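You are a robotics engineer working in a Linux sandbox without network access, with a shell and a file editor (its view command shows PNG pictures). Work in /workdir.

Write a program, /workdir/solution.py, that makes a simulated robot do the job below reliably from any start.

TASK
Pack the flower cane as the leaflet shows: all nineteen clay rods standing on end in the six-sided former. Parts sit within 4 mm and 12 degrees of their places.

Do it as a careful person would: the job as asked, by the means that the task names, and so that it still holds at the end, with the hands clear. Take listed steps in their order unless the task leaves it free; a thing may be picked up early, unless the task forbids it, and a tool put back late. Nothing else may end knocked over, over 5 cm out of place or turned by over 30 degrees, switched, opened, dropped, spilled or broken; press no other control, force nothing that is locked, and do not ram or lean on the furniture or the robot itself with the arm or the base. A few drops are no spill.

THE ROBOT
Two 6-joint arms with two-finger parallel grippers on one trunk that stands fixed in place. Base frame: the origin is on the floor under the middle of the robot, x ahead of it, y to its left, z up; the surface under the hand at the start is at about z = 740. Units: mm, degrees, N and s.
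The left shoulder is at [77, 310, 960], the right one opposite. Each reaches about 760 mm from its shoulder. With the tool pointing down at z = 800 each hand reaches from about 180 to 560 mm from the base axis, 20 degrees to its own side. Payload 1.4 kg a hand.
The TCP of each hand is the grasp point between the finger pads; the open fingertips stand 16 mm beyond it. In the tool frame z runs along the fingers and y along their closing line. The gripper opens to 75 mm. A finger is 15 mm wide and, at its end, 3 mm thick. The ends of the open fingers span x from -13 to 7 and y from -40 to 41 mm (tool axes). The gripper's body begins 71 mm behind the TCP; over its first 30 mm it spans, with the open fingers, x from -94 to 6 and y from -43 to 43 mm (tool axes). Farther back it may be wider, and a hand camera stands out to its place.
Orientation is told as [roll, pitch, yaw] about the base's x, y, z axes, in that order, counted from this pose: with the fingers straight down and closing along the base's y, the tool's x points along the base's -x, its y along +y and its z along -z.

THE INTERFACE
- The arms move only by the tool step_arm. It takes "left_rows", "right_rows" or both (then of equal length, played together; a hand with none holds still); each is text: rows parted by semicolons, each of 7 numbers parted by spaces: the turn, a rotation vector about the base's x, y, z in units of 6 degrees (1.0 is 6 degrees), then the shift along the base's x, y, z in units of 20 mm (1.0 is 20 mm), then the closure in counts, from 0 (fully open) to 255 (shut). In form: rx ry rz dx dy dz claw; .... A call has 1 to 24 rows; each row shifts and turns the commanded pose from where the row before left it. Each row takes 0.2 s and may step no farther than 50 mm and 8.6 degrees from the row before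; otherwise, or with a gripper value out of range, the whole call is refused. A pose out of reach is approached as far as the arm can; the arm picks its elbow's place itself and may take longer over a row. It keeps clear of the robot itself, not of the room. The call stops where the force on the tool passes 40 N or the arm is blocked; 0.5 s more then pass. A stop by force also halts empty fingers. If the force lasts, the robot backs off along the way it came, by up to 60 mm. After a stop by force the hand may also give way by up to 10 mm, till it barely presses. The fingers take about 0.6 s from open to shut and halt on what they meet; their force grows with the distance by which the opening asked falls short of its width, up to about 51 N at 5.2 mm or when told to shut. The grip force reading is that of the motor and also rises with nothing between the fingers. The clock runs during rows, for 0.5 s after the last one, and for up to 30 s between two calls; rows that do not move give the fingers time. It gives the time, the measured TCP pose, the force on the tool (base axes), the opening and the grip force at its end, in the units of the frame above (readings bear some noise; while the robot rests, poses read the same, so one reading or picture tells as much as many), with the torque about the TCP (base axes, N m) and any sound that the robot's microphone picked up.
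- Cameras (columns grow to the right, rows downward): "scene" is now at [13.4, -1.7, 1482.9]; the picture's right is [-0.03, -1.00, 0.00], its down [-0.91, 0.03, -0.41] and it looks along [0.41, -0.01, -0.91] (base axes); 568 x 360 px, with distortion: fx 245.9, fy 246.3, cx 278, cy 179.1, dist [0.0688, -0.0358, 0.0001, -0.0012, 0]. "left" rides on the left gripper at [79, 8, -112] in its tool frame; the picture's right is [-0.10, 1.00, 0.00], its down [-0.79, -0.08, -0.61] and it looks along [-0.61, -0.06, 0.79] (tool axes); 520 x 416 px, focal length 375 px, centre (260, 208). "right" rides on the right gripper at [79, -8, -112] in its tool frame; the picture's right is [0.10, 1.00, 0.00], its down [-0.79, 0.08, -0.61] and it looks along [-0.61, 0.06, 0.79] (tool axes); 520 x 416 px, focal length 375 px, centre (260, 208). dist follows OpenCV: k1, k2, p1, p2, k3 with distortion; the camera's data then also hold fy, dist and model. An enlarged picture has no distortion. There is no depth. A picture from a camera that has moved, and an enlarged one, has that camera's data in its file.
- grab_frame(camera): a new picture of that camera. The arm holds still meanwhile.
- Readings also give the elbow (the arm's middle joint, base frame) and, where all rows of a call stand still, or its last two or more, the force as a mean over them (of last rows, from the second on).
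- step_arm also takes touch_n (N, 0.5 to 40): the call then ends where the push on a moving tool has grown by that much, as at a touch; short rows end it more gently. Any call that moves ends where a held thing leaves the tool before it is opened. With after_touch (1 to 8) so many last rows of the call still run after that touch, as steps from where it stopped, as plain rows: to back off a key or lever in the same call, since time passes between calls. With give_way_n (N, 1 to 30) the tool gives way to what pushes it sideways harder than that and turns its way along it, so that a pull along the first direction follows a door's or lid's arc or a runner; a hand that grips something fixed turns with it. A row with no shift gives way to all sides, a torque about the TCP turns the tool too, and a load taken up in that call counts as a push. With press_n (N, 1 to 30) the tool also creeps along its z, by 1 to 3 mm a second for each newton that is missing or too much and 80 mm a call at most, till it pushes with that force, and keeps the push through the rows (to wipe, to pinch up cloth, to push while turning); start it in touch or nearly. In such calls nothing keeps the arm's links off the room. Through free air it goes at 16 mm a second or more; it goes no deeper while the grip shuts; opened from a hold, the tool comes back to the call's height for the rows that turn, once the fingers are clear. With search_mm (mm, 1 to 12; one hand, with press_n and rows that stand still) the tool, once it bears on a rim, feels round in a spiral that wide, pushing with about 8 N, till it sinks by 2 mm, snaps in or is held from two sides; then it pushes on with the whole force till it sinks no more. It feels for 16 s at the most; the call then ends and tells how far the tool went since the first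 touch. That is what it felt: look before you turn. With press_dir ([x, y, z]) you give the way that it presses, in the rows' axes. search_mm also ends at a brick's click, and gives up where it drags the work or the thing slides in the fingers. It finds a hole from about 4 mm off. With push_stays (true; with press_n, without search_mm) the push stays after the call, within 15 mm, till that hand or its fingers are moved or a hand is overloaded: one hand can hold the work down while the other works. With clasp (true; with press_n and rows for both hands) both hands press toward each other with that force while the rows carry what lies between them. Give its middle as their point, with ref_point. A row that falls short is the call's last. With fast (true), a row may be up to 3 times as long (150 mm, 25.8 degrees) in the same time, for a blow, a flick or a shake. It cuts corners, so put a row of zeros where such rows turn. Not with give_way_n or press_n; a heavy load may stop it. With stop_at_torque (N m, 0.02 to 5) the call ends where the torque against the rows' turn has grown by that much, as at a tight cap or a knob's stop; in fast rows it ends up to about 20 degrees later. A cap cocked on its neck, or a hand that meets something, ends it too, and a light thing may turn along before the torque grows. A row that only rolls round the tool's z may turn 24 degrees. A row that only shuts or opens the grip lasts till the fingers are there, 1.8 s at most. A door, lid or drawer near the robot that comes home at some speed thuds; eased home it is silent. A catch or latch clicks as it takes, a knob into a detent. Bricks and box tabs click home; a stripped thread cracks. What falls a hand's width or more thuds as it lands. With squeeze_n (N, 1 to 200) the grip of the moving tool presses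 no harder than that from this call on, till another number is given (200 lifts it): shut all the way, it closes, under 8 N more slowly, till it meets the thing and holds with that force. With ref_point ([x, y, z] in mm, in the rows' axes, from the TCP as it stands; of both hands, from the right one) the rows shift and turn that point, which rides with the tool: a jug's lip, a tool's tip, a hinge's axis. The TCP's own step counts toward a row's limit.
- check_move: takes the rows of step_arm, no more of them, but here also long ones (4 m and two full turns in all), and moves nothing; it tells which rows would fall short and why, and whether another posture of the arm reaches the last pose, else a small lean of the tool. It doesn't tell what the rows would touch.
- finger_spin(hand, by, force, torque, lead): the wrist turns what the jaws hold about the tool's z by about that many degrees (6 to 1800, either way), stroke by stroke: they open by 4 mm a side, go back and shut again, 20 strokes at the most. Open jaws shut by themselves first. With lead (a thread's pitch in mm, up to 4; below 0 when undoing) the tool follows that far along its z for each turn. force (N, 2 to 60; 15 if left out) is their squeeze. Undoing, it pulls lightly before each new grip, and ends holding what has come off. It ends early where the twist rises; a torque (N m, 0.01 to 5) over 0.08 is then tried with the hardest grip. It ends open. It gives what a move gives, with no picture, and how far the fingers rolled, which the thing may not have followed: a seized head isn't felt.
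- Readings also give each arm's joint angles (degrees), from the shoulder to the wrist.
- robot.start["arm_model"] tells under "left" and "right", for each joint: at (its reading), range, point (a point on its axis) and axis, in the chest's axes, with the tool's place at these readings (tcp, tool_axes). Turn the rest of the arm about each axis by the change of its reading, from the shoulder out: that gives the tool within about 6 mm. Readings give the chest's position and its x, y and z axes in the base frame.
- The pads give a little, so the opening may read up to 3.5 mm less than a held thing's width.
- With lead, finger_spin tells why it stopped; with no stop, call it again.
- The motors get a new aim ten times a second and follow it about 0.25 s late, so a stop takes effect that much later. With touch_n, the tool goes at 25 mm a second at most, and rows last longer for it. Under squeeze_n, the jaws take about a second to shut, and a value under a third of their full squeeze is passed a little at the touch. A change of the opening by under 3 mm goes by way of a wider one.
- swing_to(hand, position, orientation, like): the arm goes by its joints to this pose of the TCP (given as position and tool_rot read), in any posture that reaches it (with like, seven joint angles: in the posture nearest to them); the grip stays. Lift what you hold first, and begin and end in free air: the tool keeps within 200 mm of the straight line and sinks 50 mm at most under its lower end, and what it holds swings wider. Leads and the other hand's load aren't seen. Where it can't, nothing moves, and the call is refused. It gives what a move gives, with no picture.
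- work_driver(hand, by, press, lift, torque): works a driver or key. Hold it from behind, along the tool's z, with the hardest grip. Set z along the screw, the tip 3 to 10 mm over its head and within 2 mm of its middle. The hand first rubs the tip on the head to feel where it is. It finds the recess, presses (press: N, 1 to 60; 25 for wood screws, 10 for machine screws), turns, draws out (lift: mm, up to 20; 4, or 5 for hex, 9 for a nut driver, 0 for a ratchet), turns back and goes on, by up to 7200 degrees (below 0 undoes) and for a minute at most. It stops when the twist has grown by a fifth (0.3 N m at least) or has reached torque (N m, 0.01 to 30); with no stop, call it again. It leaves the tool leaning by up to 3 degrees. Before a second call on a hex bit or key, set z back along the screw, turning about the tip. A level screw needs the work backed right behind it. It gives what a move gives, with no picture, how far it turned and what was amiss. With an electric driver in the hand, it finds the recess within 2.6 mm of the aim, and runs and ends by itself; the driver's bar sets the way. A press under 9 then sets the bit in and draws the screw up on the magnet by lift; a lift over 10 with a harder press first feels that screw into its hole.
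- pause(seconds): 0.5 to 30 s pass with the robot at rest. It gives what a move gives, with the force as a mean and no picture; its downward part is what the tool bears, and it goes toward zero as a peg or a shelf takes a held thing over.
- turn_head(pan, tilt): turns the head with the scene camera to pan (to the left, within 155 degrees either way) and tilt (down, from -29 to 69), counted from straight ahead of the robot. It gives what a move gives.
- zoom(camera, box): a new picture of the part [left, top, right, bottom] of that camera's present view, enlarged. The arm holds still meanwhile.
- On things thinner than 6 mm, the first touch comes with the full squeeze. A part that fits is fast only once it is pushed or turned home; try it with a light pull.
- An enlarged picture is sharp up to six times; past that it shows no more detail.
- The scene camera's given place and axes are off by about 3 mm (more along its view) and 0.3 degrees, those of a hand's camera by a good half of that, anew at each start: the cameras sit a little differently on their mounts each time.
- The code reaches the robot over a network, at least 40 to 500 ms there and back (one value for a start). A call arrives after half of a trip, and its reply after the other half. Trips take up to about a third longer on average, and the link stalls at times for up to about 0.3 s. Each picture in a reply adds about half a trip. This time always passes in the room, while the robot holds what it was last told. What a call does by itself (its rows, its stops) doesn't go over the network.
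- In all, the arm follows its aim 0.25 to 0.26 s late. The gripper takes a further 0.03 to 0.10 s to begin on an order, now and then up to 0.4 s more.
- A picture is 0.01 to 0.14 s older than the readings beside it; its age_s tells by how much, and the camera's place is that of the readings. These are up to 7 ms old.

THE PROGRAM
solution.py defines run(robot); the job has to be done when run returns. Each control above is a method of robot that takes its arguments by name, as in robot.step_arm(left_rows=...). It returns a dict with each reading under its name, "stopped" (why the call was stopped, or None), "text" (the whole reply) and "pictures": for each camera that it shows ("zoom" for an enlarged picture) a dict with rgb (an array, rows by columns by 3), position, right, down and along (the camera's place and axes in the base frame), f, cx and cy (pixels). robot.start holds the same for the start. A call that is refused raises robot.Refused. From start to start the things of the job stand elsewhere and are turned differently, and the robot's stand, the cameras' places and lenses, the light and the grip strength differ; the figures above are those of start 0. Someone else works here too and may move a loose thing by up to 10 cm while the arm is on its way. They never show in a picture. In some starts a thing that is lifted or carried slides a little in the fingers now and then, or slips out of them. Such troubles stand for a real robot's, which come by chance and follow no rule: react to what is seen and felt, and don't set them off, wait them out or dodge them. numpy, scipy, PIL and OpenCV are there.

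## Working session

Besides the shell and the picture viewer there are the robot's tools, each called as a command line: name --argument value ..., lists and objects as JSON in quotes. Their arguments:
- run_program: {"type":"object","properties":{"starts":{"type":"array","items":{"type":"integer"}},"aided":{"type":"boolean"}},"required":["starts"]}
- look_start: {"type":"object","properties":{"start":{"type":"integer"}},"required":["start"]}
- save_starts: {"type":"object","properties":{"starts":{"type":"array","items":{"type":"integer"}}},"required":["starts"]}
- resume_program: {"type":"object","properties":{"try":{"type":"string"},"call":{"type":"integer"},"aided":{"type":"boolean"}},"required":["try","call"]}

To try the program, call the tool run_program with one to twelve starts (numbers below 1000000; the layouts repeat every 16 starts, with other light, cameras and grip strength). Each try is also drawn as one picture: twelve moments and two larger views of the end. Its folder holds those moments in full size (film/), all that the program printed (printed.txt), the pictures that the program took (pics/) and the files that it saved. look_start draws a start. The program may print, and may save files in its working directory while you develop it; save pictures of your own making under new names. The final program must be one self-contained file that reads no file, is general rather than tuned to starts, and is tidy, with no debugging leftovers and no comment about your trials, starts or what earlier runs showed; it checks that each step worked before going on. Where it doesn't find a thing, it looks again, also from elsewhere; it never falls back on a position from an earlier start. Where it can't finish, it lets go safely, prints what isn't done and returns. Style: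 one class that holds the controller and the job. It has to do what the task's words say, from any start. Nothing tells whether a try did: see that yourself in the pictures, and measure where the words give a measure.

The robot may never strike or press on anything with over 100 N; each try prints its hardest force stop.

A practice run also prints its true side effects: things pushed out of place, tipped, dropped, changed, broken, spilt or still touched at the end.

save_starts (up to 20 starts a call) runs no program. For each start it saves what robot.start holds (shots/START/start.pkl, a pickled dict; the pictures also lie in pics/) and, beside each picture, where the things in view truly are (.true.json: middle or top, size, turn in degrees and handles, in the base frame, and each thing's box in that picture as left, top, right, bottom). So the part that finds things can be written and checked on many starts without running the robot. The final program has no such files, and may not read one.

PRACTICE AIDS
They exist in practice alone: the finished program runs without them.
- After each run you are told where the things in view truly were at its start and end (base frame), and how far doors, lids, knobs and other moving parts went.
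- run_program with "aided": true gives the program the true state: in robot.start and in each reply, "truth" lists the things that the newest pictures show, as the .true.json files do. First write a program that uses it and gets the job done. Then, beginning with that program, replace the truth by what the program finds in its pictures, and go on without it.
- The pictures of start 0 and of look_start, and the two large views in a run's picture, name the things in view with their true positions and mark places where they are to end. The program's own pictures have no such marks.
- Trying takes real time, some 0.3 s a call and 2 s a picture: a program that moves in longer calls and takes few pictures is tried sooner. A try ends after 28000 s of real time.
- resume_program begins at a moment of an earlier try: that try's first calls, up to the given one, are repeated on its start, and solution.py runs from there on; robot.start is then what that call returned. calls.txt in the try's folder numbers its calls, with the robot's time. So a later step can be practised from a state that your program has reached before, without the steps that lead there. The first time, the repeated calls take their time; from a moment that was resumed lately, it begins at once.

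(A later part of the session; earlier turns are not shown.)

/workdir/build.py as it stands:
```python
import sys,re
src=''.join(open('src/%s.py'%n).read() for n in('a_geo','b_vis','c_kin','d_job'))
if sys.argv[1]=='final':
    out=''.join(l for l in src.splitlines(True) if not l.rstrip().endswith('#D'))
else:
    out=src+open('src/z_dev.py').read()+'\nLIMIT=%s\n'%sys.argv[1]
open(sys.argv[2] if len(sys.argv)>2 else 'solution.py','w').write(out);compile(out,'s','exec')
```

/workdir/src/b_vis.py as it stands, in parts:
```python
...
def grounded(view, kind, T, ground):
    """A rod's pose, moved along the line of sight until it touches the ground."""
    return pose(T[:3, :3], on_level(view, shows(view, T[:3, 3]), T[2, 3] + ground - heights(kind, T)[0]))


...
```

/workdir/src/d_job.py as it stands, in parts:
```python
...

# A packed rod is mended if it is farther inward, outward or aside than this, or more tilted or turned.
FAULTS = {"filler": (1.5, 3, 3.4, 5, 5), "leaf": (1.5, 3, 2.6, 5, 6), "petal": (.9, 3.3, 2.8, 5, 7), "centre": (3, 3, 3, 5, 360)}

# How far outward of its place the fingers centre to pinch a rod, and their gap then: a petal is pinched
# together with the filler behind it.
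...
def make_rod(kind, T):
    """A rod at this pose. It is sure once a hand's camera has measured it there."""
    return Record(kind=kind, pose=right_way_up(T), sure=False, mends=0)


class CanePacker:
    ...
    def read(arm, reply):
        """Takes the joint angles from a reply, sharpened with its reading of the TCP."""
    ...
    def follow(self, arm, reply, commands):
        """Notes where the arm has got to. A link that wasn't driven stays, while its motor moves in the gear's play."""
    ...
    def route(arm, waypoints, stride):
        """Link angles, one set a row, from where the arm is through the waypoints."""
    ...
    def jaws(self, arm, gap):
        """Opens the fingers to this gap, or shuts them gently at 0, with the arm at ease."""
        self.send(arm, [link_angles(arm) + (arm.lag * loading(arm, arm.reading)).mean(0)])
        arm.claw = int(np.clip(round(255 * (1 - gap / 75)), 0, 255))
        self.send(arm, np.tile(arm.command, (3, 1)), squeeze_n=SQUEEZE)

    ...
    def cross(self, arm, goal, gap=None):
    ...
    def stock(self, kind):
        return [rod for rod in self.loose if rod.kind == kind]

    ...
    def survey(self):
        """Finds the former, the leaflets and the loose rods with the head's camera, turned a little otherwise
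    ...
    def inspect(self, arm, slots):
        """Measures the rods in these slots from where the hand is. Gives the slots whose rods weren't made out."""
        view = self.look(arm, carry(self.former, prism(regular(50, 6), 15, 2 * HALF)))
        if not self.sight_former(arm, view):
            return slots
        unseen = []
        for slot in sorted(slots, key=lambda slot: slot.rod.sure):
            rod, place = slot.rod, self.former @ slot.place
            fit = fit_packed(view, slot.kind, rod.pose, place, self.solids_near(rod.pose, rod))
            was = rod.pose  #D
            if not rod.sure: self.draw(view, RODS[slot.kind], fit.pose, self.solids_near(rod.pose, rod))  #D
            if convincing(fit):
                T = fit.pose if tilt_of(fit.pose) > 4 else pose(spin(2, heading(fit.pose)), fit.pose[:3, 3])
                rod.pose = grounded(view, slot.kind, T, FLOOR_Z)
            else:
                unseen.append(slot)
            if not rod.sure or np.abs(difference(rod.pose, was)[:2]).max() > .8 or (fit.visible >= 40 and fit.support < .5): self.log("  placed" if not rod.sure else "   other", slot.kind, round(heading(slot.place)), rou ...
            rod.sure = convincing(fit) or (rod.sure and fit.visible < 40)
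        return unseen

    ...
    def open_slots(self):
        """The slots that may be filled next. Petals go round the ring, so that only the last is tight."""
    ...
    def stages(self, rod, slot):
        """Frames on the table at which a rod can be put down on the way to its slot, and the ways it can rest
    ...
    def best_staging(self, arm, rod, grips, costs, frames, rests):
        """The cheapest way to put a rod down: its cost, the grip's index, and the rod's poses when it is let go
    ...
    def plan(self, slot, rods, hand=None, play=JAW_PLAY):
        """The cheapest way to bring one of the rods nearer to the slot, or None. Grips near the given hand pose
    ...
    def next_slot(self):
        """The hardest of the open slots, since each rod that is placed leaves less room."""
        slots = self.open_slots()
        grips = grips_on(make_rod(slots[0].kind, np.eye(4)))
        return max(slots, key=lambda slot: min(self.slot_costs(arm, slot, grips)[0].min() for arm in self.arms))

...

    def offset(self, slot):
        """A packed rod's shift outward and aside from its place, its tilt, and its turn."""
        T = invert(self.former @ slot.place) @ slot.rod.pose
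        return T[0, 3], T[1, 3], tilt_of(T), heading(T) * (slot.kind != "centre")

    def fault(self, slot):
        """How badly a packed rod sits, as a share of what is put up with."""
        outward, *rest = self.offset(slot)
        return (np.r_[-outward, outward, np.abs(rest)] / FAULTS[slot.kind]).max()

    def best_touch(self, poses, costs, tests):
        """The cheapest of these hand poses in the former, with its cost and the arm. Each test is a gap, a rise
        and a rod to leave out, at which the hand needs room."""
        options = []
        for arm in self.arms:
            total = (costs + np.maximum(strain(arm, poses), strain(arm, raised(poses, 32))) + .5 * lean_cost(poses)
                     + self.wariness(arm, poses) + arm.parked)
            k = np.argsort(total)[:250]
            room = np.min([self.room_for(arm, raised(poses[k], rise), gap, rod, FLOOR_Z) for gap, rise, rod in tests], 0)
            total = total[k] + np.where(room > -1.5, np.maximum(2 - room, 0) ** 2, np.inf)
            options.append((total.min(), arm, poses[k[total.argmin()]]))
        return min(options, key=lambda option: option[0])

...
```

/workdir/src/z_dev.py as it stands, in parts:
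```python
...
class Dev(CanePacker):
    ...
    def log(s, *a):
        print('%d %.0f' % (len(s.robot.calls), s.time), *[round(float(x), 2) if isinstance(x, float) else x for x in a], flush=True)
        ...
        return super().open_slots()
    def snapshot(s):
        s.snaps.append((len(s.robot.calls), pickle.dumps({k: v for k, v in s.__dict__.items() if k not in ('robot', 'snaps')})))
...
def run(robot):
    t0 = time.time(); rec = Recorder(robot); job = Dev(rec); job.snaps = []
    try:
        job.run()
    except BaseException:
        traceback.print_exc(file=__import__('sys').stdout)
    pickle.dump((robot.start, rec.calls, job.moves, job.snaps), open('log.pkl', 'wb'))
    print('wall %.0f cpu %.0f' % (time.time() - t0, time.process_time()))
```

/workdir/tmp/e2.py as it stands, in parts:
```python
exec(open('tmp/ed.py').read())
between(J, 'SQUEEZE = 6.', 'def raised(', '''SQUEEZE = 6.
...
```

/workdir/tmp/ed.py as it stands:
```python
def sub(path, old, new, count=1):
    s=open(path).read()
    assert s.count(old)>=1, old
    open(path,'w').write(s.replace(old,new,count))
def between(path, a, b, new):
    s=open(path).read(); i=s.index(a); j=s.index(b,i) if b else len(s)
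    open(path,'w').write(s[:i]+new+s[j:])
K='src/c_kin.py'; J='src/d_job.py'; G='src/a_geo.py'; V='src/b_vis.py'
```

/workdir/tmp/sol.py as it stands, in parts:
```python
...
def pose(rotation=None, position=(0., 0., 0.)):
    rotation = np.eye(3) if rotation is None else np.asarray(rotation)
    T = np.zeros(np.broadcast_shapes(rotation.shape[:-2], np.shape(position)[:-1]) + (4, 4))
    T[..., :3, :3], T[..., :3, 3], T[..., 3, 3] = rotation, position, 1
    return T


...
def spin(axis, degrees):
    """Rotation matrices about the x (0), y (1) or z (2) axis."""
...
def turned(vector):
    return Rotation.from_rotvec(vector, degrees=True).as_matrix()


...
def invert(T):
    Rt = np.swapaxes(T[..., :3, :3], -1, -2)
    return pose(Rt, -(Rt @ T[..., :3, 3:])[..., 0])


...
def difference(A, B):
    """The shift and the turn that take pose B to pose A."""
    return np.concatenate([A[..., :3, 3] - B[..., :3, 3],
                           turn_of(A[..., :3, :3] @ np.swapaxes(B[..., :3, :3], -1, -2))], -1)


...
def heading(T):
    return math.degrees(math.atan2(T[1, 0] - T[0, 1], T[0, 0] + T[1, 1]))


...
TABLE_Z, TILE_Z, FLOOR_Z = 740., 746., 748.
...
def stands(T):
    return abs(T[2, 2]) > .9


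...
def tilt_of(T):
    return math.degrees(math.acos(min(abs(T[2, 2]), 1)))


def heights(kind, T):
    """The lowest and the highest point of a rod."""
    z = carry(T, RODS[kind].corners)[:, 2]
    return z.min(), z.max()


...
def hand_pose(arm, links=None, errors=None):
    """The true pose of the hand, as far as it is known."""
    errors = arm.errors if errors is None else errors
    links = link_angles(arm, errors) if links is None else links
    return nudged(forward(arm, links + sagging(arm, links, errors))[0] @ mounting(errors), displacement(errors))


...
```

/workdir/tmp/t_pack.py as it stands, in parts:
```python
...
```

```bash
        self.reach(arm, raised(hand, 14), raised(hand, 32), stride=12)

''')
between(J, '''    def set_down(''', '''    def enter(''', '''    def set_down(self, arm, slot):
        """Puts the held rod on the table, turned so that it can be taken on toward its slot. If it can't be
        stood up, it is laid on the side that faces away from the hand."""
        kind, source = arm.held.kind, arm.held.source
        frames, rests = self.stages(source, slot)
        side = math.degrees(math.atan2(*arm.held.pose[2, 1::-1]))
        rests.append((resting(kind, side, 0, 0, 0, 0), np.full(len(frames), 60.)))
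        cost, _, place, rest = self.best_staging(arm, source, self.held_grip(arm), np.zeros(1), frames, rests)
        if not np.isfinite(cost):
            raise RuntimeError(f"there is nowhere to put the {kind} rod down")
        self.log("set down", place[:3, 3], round(cost, 1), "stands", stands(rest), "lean", np.linalg.norm(difference(place, rest)[3:]))  #D
        place = raised(place, TABLE_Z - heights(kind, place)[0])
        self.travel(arm, raised(place, 45) @ invert(arm.held.pose))
        self.check_held(arm, self.look(arm))
        self.settle(arm, make_aim(raised(place, 8) @ invert(arm.held.pose), raised(place, 8), 4, 4, 4, 1.5, 1.5, 2), 3)
        self.reach(arm, raised(place, -2.5) @ invert(arm.held.pose), stride=4, free=False)
        self.loose.append(make_rod(kind, rest))
        self.let_go(arm, arm.held.width + JAW_PLAY)
        return self.loose[-1]

    def steer(self, arm, place, frame, bounds, tries, free=True):
        """Brings the held rod, or else the hand, to a pose over the former, with a look before and after each
        correction."""
        for turn in range(tries + 1):
            self.sight_all(arm)
            aim = make_aim(place @ invert(arm.held.pose) if arm.held else place, frame, *np.multiply(bounds, 1 + .1 * turn))
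            self.log("  steer", turn, self.miss(arm, aim) * aim.bounds)  #D
            if turn == tries or np.abs(self.miss(arm, aim)).max() <= 1:
                return
            self.settle(arm, aim, 3, free)

''')
between(J, '''        self.truth(slot, "held")''', '''def run(robot):''', '''        slot.rod = make_rod(slot.kind, pose(spin(2, heading(T)), (*T[:2, 3], FLOOR_Z + HALF)))
        self.let_go(arm, arm.held.width + TIGHT_PLAY)
        self.inspect(arm, self.packed())
        return True

    def mend(self, slot):
        """Rights a packed rod that sits badly: the fingers close across it, centred on where it belongs. Where
        they can't, or that hasn't helped, their tips press it down."""
        rod = slot.rod
        rod.mends += 1
        ways = [self.plan_pinch(slot)] if slot.kind in PINCHES and rod.mends != 3 else []
        ways = [way for way in ways + [self.plan_tamp(slot)] if np.isfinite(way[0])]
        if not ways:
            return
        _, arm, goal, gap = ways[0]
        self.log("MEND", slot.kind, round(heading(slot.place)), np.array(self.offset(slot)), arm.side, "cost %.1f gap %.1f" % (ways[0][0], gap), (invert(self.former @ slot.place) @ goal)[:3, 3], "tilt %.0f" % np.degrees(np.arcsin(-goal[2, 0])))  #D
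        frame = pose((self.former @ slot.place)[:3, :3], goal[:3, 3])
        self.travel(arm, raised(goal, 24), gap)
        self.resync(arm)
        self.steer(arm, raised(goal, 17), raised(frame, 17), (1.2, 1.2, 3, 1.5, 1.5, 1.5), 2)
        self.glide(arm, make_aim(goal, frame, .6, 1, 1, 2, 2, 2), False)
        if gap:
            self.settle(arm, make_aim(goal, frame, 1.2, 2, 1.5, 2, 2, 2), 2, False)
            self.jaws(arm, 0)
            self.log("  pinched", arm.gap, self.miss(arm, make_aim(goal, frame, 1, 1, 1, 1, 1, 1)))  #D
            rod.pose = self.former @ slot.place
        rod.sure = False
        self.let_go(arm, min(gap, arm.gap + TIGHT_PLAY))
        self.inspect(arm, self.packed())

    # ------------------------------------------------------------ the job as a whole

    def tidy(self):
        """Makes sure that nothing has strayed into the former and that the packed rods sit well. One that can't
        be righted in its slot is to be taken out again."""
        while True:
            self.review([slot for slot in self.packed() if not slot.rod.sure])
            kinds = {slot.kind for slot in self.packed() + self.open_slots()}
            self.search([kind for kind in KINDS if kind in kinds],
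                        [(arm, self.former[:3, 3], yaw) for arm, yaw in self.viewpoints()])
            faulty = [slot for slot in self.packed() if slot.rod.sure and self.fault(slot) > 1 and slot.rod.mends < 4]
            if not faulty:
                break
            self.mend(max(faulty, key=self.fault))
        for slot in self.packed():
            if tilt_of(slot.rod.pose) > 12 or apart(slot.rod.pose, self.former @ slot.place) > 6:
                self.loose.append(slot.rod)
                slot.rod = None

    def make_room(self, rods):
        """Puts away a loose rod that stands in the way of these."""
        def distance(other):
            return min(apart(other.pose, rod.pose) for rod in rods)

        for other in sorted(self.loose, key=distance):
            if 0 < distance(other) < 80:
                slot = next(slot for slot in self.slots if slot.kind == other.kind and not slot.rod)
                plan = self.plan(slot, [other])
                if plan and (plan := self.take(slot, plan)):
                    self.set_down(plan.arm, slot)
                    return
        raise RuntimeError(f"no {rods[0].kind} rod can be taken")

    def fill(self, slot):
        """Brings a rod to the slot, by way of the table where one grip won't do."""
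        rods = [rod for rod in self.stock(slot.kind) if apart(rod.pose, self.former) < WALL_OUTER + 10] or self.stock(slot.kind)
        if not rods:
            raise RuntimeError(f"a {slot.kind} rod isn't found")
        for _ in range(8):
            plan = self.plan(slot, rods)
            if not plan:
                self.make_room(rods)
            elif plan := self.take(slot, plan):
                if plan.direct and self.insert(plan.arm, slot):
                    return
                rods = [self.set_down(plan.arm, slot)]
        raise RuntimeError(f"the {slot.kind} rod can't be brought to its place")

    def free_hands(self):
        """Brings the hands back empty into free air after a step that went wrong."""
        for arm in self.arms:
            if arm.claw == 255 and arm.gap > 3 and not arm.held:
                self.jaws(arm, min(arm.gap + TIGHT_PLAY, 75))
            rise = FLOOR_Z + 85 - hand_pose(arm)[2, 3]
            if rise > 0:
                self.reach(arm, raised(hand_pose(arm), min(rise, 40)), stride=10)
            if arm.held and arm.gap < arm.held.width - 8:
                arm.held = None
            if arm.held:
                self.set_down(arm, next(slot for slot in self.slots if slot.kind == arm.held.kind and not slot.rod))

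    def pack(self):
        """Takes stock of the table and the former, packs what is left, and looks the whole cane over."""
        self.survey()
        for arm in self.arms:
            if not arm.calibrated:
                self.calibrate(arm)
        self.review(self.packed())
        self.tidy()
        while self.open_slots():
            slot = self.next_slot()
            if not self.stock(slot.kind):
                self.search([slot.kind], [(self.arms[y < 0], np.array([x, y, TILE_Z]), 30 * (self.setbacks % 3 - 1))
                                          for y in range(540, -541, -180) for x in (300, 450, 600)])
                self.misses = []
            self.fill(slot)
            if not self.open_slots():
                self.review(self.packed())
            self.tidy()

    def attempt(self, *steps):
        """Runs the steps and tells whether they went through. A setback is noted, with where the hands were."""
        try:
            for step in steps:
                step()
            return True
        except (RuntimeError, self.robot.Refused) as trouble:
            print(f"Setback: {trouble}.")
            self.log("TROUBLE", trouble)  #D
            self.setbacks += 1
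            for arm in self.arms:
                if not arm.parked:
                    arm.failures.append(hand_pose(arm))
            return False

    def withdraw(self):
        for arm in self.arms:
            self.park(arm)

    def report(self):
        """Prints what isn't done."""
        undone = []
        for slot in self.slots:
            name = f"the {slot.kind} rod" + (f" at {heading(slot.place):.0f} degrees" if slot.kind != "centre" else "")
            if not slot.rod:
                undone.append(f"{name} isn't packed")
            elif not slot.rod.sure:
                undone.append(f"{name} can't be made out in its place")
            elif math.hypot(*self.offset(slot)[:2]) > 4 or math.hypot(*self.offset(slot)[2:]) > 12:
                undone.append(f"{name} doesn't sit in its place")
        print("Not done: " + "; ".join(undone) + "." if undone else "All nineteen rods stand in their places.")
        self.log("final", np.array([self.offset(s) for s in self.packed()] + [(0, 0, 0, 0)]).__abs__().max(0), "mends", self.mended, "setbacks", self.setbacks)  #D

    def run(self):
        for arm in self.arms:
            self.resync(arm)
        while self.setbacks < SETBACKS and not self.attempt(self.free_hands, self.pack):
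            pass
        for _ in range(4):
            if self.attempt(self.free_hands, self.withdraw):
                break
        self.report()


''')
sub(J, '''        for arm in self.arms:
            self.park(arm)
        pan, tilt''', '''        self.withdraw()
        pan, tilt''')
between(J, '''    def withdraw(self):''', '''    def report(''', '')
sub(J, '''    # ------------------------------------------------------------ seeing
''', '''    def withdraw(self):
        for arm in self.arms:
            self.park(arm)

    # ------------------------------------------------------------ seeing
''')
sub(J, "        rod.mends += 1\n", "        rod.mends += 1\n        self.mended += 1  #D\n")
sub(V, '''def spot_rods(''', '''def blobs_of(evidence, least):
    """The middles of the patches of clay with at least so many pixels, largest first."""
    mask = cv2.morphologyEx(np.uint8(evidence > 0), cv2.MORPH_CLOSE, np.ones((3, 3)))
    _, _, stats, middles = cv2.connectedComponentsWithStats(cv2.morphologyEx(mask, cv2.MORPH_OPEN, np.ones((5, 5))))
    return [middles[k] for k in 1 + np.argsort(-stats[1:, 4]) if stats[k, 4] >= least]


def spot_rods(''')
Z='src/z_dev.py'
between(Z, '    def truth(', '    def open_slots', '')
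sub(Z, 'time = 0; drawn = 0', 'time = 0; drawn = 0; mended = 0')
EOF
python tmp/e2.py && python build.py 19 tmp/sol.py && python build.py final tmp/fin.py && python -m pyflakes tmp/fin.py 2>&1 | head
cat > tmp/t_pack.py <<'EOF'
import sys,glob,os
os.system('python build.py 19 tmp/sol.py');exec(open('tmp/sol.py').read())
exec(open('tmp/t_true.py').read().split("exec(open('tmp/sol.py').read())")[1].split("if __name__")[0])
from PIL import Image
def load(run):
    st,calls,mv,sn=pickle.load(open(run+'/log.pkl','rb'))
    files={c:sorted(glob.glob(run+'/pics/*_%s.png'%c),key=lambda f:int(os.path.basename(f).split('_')[0])) for c in('zoom','left','right','scene')}
    for c in('left','right','scene'): files[c]=files[c][1:]
    for name,k,r in calls:
        for c,p in r.get('pictures',{}).items(): p['file']=files[c].pop(0)
    return st,calls,sn
class Fake:
    Refused=KeyError
    def __init__(s,st,calls,n): s.start=st;s.all=calls;s.calls=calls[:n]
    def zoom(s,**k):
        r=dict(s.all[len(s.calls)][2]);s.calls=s.all[:len(s.calls)+1]
        r['pictures']={c:dict(p,rgb=np.array(Image.open(p['file']).convert('RGB'))) for c,p in r['pictures'].items()};return r
    grab_frame=zoom
def job_at(st,calls,n,snap):
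    j=Dev.__new__(Dev);j.__dict__.update(pickle.loads(snap));j.robot=Fake(st,calls,n);j.snaps=[];j.draw=lambda *a:0
    j.__dict__.setdefault('setbacks',0);j.__dict__.setdefault('misses',[])
    for a in j.arms:a.__dict__.setdefault('failures',[])
    j.snapshot=lambda:0
    return j
if __name__=='__main__':
  for run in sorted(glob.glob('runs/%s*'%sys.argv[1])):
    st,calls,sn=load(run);print(run);prev=set();F=former_of(calls,pickle.loads(sn[-1][1])['former']);errs=[];nuns=0
    for n,snap in sn:
        if calls[n][0]!='zoom':continue
        j=job_at(st,calls,n,snap)
        if any(a.held for a in j.arms):continue
        now={i for i,s in enumerate(j.slots) if s.rod}
        for i in now: j.slots[i].rod.sure=i in prev;j.slots[i].rod.mends=0
        arm=[a for a in j.arms if a.side==calls[n][1]['camera']][0];L=[];j.log=lambda *a:L.append(a);t0=time.time()
        un=j.inspect(arm,j.packed())
        for i in sorted(now):
            s=j.slots[i];tr=[t for t in calls[n][2].get('truth') or [] if s.kind in t['name'] and np.linalg.norm(t['centre'][:2]-(F@s.place)[:2,3])<10]
            o=np.array(j.offset(s));t=None
            if tr: t=np.r_[carry(invert(F@s.place),np.array(tr[0]['centre'],float))[:2],tr[0]['tilt'],(tr[0]['yaw']-heading(F@s.place)+180)%360-180]
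            if t is not None and s.rod.sure and not any(s is u for u in un): errs.append(o-t)
            if not s.rod.sure or j.fault(s)>1 or (t is not None and (np.abs(o-t)/[1.5,1.5,4,4]).max()>1):
                print('  ',n,s.kind,round(heading(s.place)),'new' if i not in prev else '','sure' if s.rod.sure else 'UNSURE',o.round(1),'true',t if t is None else t.round(1),'fault %.1f'%j.fault(s),[l[3:5]+l[6:] for l in L if l[1:3]==(s.kind,round(heading(s.place)))])
                if j.fault(s)>1 and s.kind!='centre' and s.rod.sure:
                    c,a,g,gap=j.plan_pinch(s);print('      pinch %.1f'%c,a.side,(invert(j.former@s.place)@g)[:3,3],'tilt %.0f gap %.0f'%(np.degrees(np.arcsin(-g[2,0])),gap),'tamp %.1f'%j.plan_tamp(s)[0])
        prev=now
    print(' err mean',np.mean(errs,0),'std',np.std(errs,0),len(errs))
EOF
time python tmp/t_pack.py 020 2>&1 | sed 's/np.float64//g;s/np.int64//g' | cut -c1-190
```

```text
python3.13: No module named pyflakes
runs/020_start101
   341 leaf -60  sure [-0.1 -3.1  0.  -0.5] true [ 0.4 -1.9  0.   0. ] fault 1.2 [((0.87), (74), 'dz -0.2')]
      pinch 0.3 right [ 0.75 -1.15 10.48] tilt 5 gap 34 tamp 0.0
   552 petal -90 new sure [-7.6 -2.8 20.7 11.4] true [-6.5 -1.7 24.   9. ] fault 8.5 [((0.66), (52), 'dz -0.2')]
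      pinch 1.3 right [ 8.25 -2.98 10.96] tilt 10 gap 68 tamp 0.0
   589 petal -90  sure [0.6 0.4 0.  7.1] true [0.5 0.3 0.  9. ] fault 1.0 [((0.84), (58), 'dz 0.1')]
      pinch 2.0 right [ 8.25  0.5  14.92] tilt 15 gap 41 tamp 0.0
   614 leaf -120  sure [ 0.8 -0.9  0.   1. ] true [1.1 0.7 0.  1. ] fault 0.3 []
   614 petal 150 new sure [ 1.3 -0.3  4.8 -2.5] true [-0.6 -0.6  0.   0. ] fault 1.0 [((0.83), (53), 'dz -1.8')]
   614 petal -90  sure [0.3 0.1 0.  8.8] true [0.5 0.3 0.  9. ] fault 1.3 []
      pinch 2.0 right [ 8.25 -0.48 14.46] tilt 10 gap 42 tamp 0.0
   642 filler -150  sure [ 1.3 -0.8  0.  -0.1] true [ 0.7  0.7  0.  -0. ] fault 0.4 []
   642 leaf -120  sure [ 0.7 -1.2  0.   0.9] true [1.1 0.7 0.  1. ] fault 0.5 []
   642 petal -90  sure [ 0.  -0.2  0.   8.9] true [0.5 0.3 0.  9. ] fault 1.3 []
      pinch 11.9 right [ 8.25  6.32 17.04] tilt 40 gap 43 tamp 1.0
 err mean [-0.07 -0.13  0.01 -0.11] std [0.54 0.62 0.47 0.42] 151
runs/020_start162
   297 leaf -120 new sure [-2.4 -0.1  0.   1. ] true [-2.2 -0.5  0.   1. ] fault 1.6 [((0.86), (63), 'dz -0.0')]
      pinch 1.1 left [ 0.75  3.82 13.54] tilt 40 gap 38 tamp 0.7
   342 leaf -120  sure [-2.3  0.2  0.   0.8] true [-2.2 -0.5  0.   1. ] fault 1.5 []
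      pinch 0.3 right [ 0.75 -2.12 10.  ] tilt -0 gap 38 tamp 0.0
   377 leaf -120  sure [-2.4  0.2  0.   0.8] true [-2.2 -0.5  0.   1. ] fault 1.6 []
      pinch 1.1 left [ 0.75  3.82 13.54] tilt 40 gap 38 tamp 0.7
   405 leaf -120  sure [-2.3  0.2  0.   0.8] true [-2.2 -0.5  0.   1. ] fault 1.5 []
      pinch 0.3 right [ 0.75 -2.12 10.  ] tilt -0 gap 38 tamp 0.0
   431 leaf -120  sure [-2.3 -0.1  0.   0.8] true [-2.2 -0.5  0.   1. ] fault 1.5 []
      pinch 0.3 right [ 0.75 -2.12 10.  ] tilt -0 gap 38 tamp 0.0
   480 leaf -120  sure [-2.3 -0.2  0.   0.9] true [-2.2 -0.5  0.   1. ] fault 1.5 []
      pinch 0.3 right [ 0.75 -2.12 10.  ] tilt -0 gap 38 tamp 0.0
   480 petal 30 new sure [-1.8 -2.   0.   2. ] true [-1.6 -1.8  0.   2. ] fault 2.0 [((0.77), (70), 'dz 0.6')]
      pinch 0.7 right [ 8.25 -2.02 10.96] tilt 10 gap 45 tamp 0.0
   546 leaf -120  sure [-2.2 -0.   0.   0.9] true [-2.2 -0.5  0.   1. ] fault 1.5 []
      pinch 0.3 right [ 0.75 -2.12 10.  ] tilt -0 gap 38 tamp 0.0
 err mean [-0.12  0.04  0.    0.01] std [0.32 0.37 0.   0.3 ] 152
runs/020_start164
   540 petal -90 new sure [-4.1 -1.5  0.  14.2] true [-3.2 -1.8  0.  14. ] fault 4.6 [((0.72), (58), 'dz -0.6')]
      pinch 1.2 left [ 8.25  0.68 13.15] tilt 35 gap 52 tamp 0.3
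   589 petal -90  sure [-1.4  1.5  0.   8.5] true [-0.2  1.2  0.   9. ] fault 1.5 [((0.93), (64), 'dz 0.4')]
      pinch 2.1 left [ 8.25  3.18 16.65] tilt 35 gap 45 tamp 0.3
   631 filler 30  sure [ 1.2  1.6  0.  -0. ] true [ 0.8 -0.2  0.   0. ] fault 0.5 []
   631 petal -90  sure [-0.8  2.2  5.2  7.7] true [-0.2  1.2  0.   9. ] fault 1.1 [((0.78), (57), 'dz 0.6')]
      pinch 2.1 left [ 8.25  3.18 16.65] tilt 35 gap 46 tamp 0.4
   663 filler 30  sure [0.9 1.7 0.  0.3] true [ 0.8 -0.2  0.   0. ] fault 0.5 []
 err mean [-0.07  0.13  0.03  0.14] std [0.7  0.66 0.42 0.33] 152
runs/020_start171
 err mean [-0.27 -0.25  0.   -0.29] std [0.54 0.46 0.   0.2 ] 34
real	1m20.258s
user	1m38.250s
sys	0m2.273s
```

```bash
cd /workdir && cat > tmp/e3.py <<'EOF'
exec(open('tmp/ed.py').read())
between(J, '# A packed rod is mended', '# How far outward of its place the fingers', '''# A packed rod is mended if it is farther inward, outward, aside or up than this, or more tilted or turned.
# Until the cane is whole, the rods have to leave room for those that follow.
FAULTS = {"filler": (1.5, 4, 3.5, 3, 7, 5), "leaf": (1.5, 4, 3.3, 3, 7, 6), "petal": (1, 4, 3, 3, 7, 7)}
LAST_FAULTS = (3.5, 3.5, 3.5, 3, 9, 11)

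''')
between(J, '''    def offset(self''', '''    def best_touch(''', '''    def offset(self, slot):
        """A packed rod's shift outward, aside and up from its place, its tilt, and its turn."""
        T = invert(self.former @ slot.place) @ slot.rod.pose
        return *T[:3, 3], tilt_of(T), heading(T) * (slot.kind != "centre")

    def fault(self, slot):
        """How badly a packed rod sits, as a share of what is put up with."""
        outward, *rest = self.offset(slot)
        return (np.r_[-outward, outward, np.abs(rest)] / (LAST_FAULTS if self.slots[-1].rod else FAULTS[slot.kind])).max()

''')
sub(J, '''                T = fit.pose if tilt_of(fit.pose) > 4 else pose(spin(2, heading(fit.pose)), fit.pose[:3, 3])
                rod.pose = grounded(view, slot.kind, T, FLOOR_Z)
''', '''                T = fit.pose if tilt_of(fit.pose) > 7 else pose(spin(2, heading(fit.pose)), fit.pose[:3, 3])
                rod.pose = T if heights(slot.kind, T)[0] > FLOOR_Z + 3 else grounded(view, slot.kind, T, FLOOR_Z)
''')
between(J, '''        """Rights a packed rod''', '''        self.log("MEND"''', '''        """Rights a packed rod that sits badly. The fingers close across it, centred on where it belongs; or, if
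        it stands high or that hasn't helped, their tips press it down."""
        rod = slot.rod
        rod.mends += 1
        high = heights(slot.kind, rod.pose)[0] > FLOOR_Z + 3
        cost, arm, goal, gap = (self.plan_tamp if (high != (rod.mends == 3) or slot.kind == "centre") else self.plan_pinch)(slot)
        if cost > 9:
            return
        self.mended += 1  #D
''')
sub(J, "(ways[0][0], gap)", "(cost, gap)")
sub(J, '''            elif math.hypot(*self.offset(slot)[:2]) > 4 or math.hypot(*self.offset(slot)[2:]) > 12:''',
 '''            elif math.hypot(*self.offset(slot)[:3]) > 4 or math.hypot(*self.offset(slot)[3:]) > 12:''')
sub(J, "[(0, 0, 0, 0)]", "[(0, 0, 0, 0, 0)]")
sub('tmp/t_pack.py', "o=np.array(j.offset(s))", "o=np.array(j.offset(s))[[0,1,3,4]]")
EOF
python tmp/e3.py && python tmp/t_pack.py 020 2>&1 | grep -E "err|UNSURE"; sed -i 's/else grounded(view, slot.kind, T, FLOOR_Z)/else raised(T, FLOOR_Z - heights(slot.kind, T)[0])/' src/d_job.py;  python tmp/t_pack.py 020 2>&1 | grep -E "err|UNSURE"
```

```text
 err mean [-0.07 -0.13 -0.02 -0.11] std [0.53 0.62 0.27 0.42] 151
 err mean [-0.12  0.04  0.    0.01] std [0.32 0.37 0.   0.3 ] 152
 err mean [-0.07  0.13  0.    0.14] std [0.69 0.66 0.   0.33] 152
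 err mean [-0.27 -0.25  0.   -0.29] std [0.54 0.46 0.   0.2 ] 34
 err mean [-0.12 -0.15 -0.02 -0.11] std [0.57 0.69 0.27 0.42] 151
 err mean [-0.15  0.02  0.    0.01] std [0.39 0.41 0.   0.3 ] 152
 err mean [-0.11  0.13  0.    0.14] std [0.77 0.75 0.   0.33] 152
 err mean [-0.27 -0.29  0.   -0.29] std [0.56 0.51 0.   0.2 ] 34
```

```bash
cd /workdir && sed -i 's/else raised(T, FLOOR_Z - heights(slot.kind, T)\[0\])/else grounded(view, slot.kind, T, FLOOR_Z)/' src/d_job.py && cat > tmp/e4.py <<'EOF'
exec(open('tmp/ed.py').read())
Z='src/z_dev.py'
sub(Z, '''    def snapshot(s):''', '''    def cross(s, arm, goal, gap=None):
        s.inject = arm.held is not None and RNG.random() < INJECT
        return super().cross(arm, goal, gap)
    def move(s, arm, waypoints, **k):
        if getattr(s, 'inject', False):
            s.inject = False
            path = s.route(arm, waypoints, 20); n = int(len(path) * min(RNG.uniform(.05, 1.3), 1)) or 1
            super().move(arm, path[:n][::-1][::4][::-1], **k)
            s.log('INJECT drop', arm.held.kind, (hand_pose(arm) @ arm.held.pose)[:3, 3])
            s.jaws(arm, arm.held.width + 12); s.jaws(arm, 0)
            raise RuntimeError('injected slip')
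        return super().move(arm, waypoints, **k)
    def snapshot(s):''')
sub(Z, '''    t0 = time.time();''', '''    global RNG
    RNG = np.random.default_rng(int(robot.start['pictures']['scene']['rgb'].sum()) + SALT)
    t0 = time.time();''')
s=open('build.py').read()
s=s.replace("""'\\nLIMIT=%s\\n'%sys.argv[1]""","""'\\nLIMIT=%s\\nINJECT=%s\\nSALT=%s\\n'%(sys.argv[1],os.environ.get('INJECT',0),os.environ.get('SALT',0))""").replace('import sys,re','import sys,re,os')
open('build.py','w').write(s)
EOF
python tmp/e4.py && cat > tmp/t_plan.py <<'EOF'
import sys,glob,os
os.system('python build.py 19 tmp/sol.py');exec(open('tmp/sol.py').read())
class Fake:
    Refused=KeyError
    def __init__(s,st,log):
        s.start=st;s.calls=[];s.P=[l for l in log if l[0]=='grab_frame'][0][2];s.Z=[l[2] for l in log if l[0]=='zoom' and l[1]['camera']=='scene']
    def turn_head(s,**k):pass
    def grab_frame(s,**k):return s.P
    def zoom(s,**k):return s.Z.pop(0)
def surveyed(f):
    st,log=pickle.load(open(f,'rb'));j=Dev(Fake(st,log));j.log=lambda *a:0
    for a in j.arms:a.parked=True
    j.survey();return j
if __name__=='__main__':
 for f in sorted(glob.glob('runs/01[01]*/log.pkl')):
    if sys.argv[1:] and f[14:17] not in sys.argv[1:]: continue
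    t0=time.time();j=surveyed(f);out=[];n=len(j.loose)
    while j.open_slots():
        slot=j.next_slot();rods=j.stock(slot.kind);s=''
        for _ in range(4):
            p=j.plan(slot,rods)
            if not p: s+='FAIL';break
            for a in j.arms:a.parked=a is not p.arm
            s+=p.arm.side[0].upper()+'%d'%np.degrees(np.arcsin(-(p.rod.pose@p.grip)[2,0])).round()+('' if stands(p.rod.pose) else 'ly')+('w' if p.width>30 else 'n' if p.width<18 and slot.kind=='leaf' else '')+('T' if p.gap-p.width<10 else '')
            j.loose=[r for r in j.loose if r is not p.rod]
            if p.direct: break
            g=Record(poses=p.grip[None],widths=np.array([p.width]),costs=np.zeros(1))
            c,_,pl,rest=j.best_staging(p.arm,p.rod,g,np.zeros(1),*j.stages(p.rod,slot));lean=np.linalg.norm(difference(pl,rest)[3:])
            rods=[make_rod(slot.kind,rest)];j.loose+=rods;s+='>' if lean<1 else '(%.0f)>'%lean
        slot.rod=make_rod(slot.kind,j.former@slot.place);out.append(s)
    print(f[14:17],int(f[14:17])%16,j.former[:2,3].round(),n,len(j.spots),'%.0fs'%(time.time()-t0),' '.join(out),flush=True)
EOF
ls -d runs/01[01]*; timeout 560 python tmp/t_plan.py
```

```text
runs/010_start101
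runs/010_start103
runs/010_start110
runs/010_start124
runs/010_start136
runs/010_start147
runs/011_start160
runs/011_start161
runs/011_start162
runs/011_start164
runs/011_start166
runs/011_start169
runs/011_start170
runs/011_start171
runs/011_start173
runs/011_start175
101 5 [ 468. -161.] 19 27 32s R10 R5 R0 R0 R0>R0 R5 R0>R10 R10 L45 L50 L0>R10 R-35ly(8)>R5 R5 R0 R0 R5 R25 R30 L45
103 7 [465.   5.] 19 35 26s R25 R0>L25 R15 R0>L20 R0 L45 R35 L15 L20 R20 R-25 L-10 L20 L25 L25 L15 L20 L45ly(4)>L15 L20
110 14 [465.  50.] 19 46 49s R30 R25 R0>L20 R0>L10 L40 R15>L0 R45 R25 R-10 L5>L15 L10>L5 L20 L0 L20 L0 L15 L5 L20 L45lyw>L45ly(4)>L0
124 12 [462. -96.] 19 27 25s R0 R15 R0>R15 R0 R15 R15 R20 R-10 L10>R20 L-20 L35 R45ly(4)>R0 R0 R10 R10 R5 R20 R25 L30
136 8 [521.  54.] 19 53 27s R40 R35 R5>L30 R35 R30>L20 R40>L20 L-20 R35 R15>L25 L25 L20 R45ly(4)>L20 L0>R40 L0>L25 L25 L25 L20 L25 L45
147 3 [561. -52.] 19 50 21s R40w R40 R20w R0>R35 R0>R30 R30 R35n R5>L40 R-20 L45 L10>R35 L10>R30 L-5>L45 R45 L10>R35 L25>R30 L45 L45 L40
160 0 [516. -98.] 19 52 24s R25w R25 R10>R25 R25 R25>R15 R25 R-20 R0n>R35 R30 R50 L10>R20 L45 L0>L45 R25 L0>R20 L5>R20 R40 R45 L40
161 1 [471. -47.] 19 49 28s L45 R0>R20 R20 R5>R10 R10 R0 R30 R-15 L-5 L0>R20 L25 R40ly(8)>R5 L5>L30 L40 L30 L35 L0>R15 L25 L25
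162 2 [ 470. -103.] 19 30 18s R0 R15 R5 R0>R5 R5 R-15 R20 R-15 R10 L0>R10 L35 L40 R0 R25 R25 R30 R40 L35 L35
164 4 [508.  -4.] 19 36 20s L35 R30 R35 L30 R25 R0>R25 R50 R25 R25 L0>L25 L25 L0>R25 L0>L30 R35 L0>L25 L35 L25 L0>R25 L30
166 6 [ 465. -152.] 19 37 23s R10 R0 R0>R10 R0>R0 R10 R15 R5>R10 R15 L40 R20 L0>R10 L0>R5 R15 R20 R25 L0>R5 L10>R0 L40 L40
169 9 [ 468. -146.] 19 57 19s R0 R10 R5>R10 R15 R20>R0 R20 R10 R10 R25 L40 L45 L10>R5 R25 R30 R30 L15>R5 L30>R0 L40 L40
170 10 [467. -49.] 19 51 23s R10>L30 R20 R20 R25>R10 R25 R30 R25 R0 L-10 R15 L30 L25 L0>L30 L0>R20 L30 L10>R10 L35 L25 L25
171 11 [ 467. -154.] 19 26 26s R0 R10 R0>R10 R5 R10>R0 R10 R0>R10 R5 R15 L45 L0>R0 L-5n>R5 R5 R5 R10 R20 R20 R25 L45ly(4)>R0
173 13 [ 512. -102.] 19 51 22s R25w R25 R10>R20 R25>R15 R25 R30 R40 L0>R35 R20 L10>R20 R35 L45 L0>L45 R30 L0>R20 R45 R35 L40 L40
175 15 [461. -54.] 19 43 23s R0>L30 R0>R20 R20 R10 R0>R10 R10 R25 R-15 L-10 R15 L30 L25 L0>L30 L5>R15 L30 L30 L35 L25 L25
```

```bash
cd /workdir && INJECT=0.55 python build.py 3
```

```text
(no output)
```

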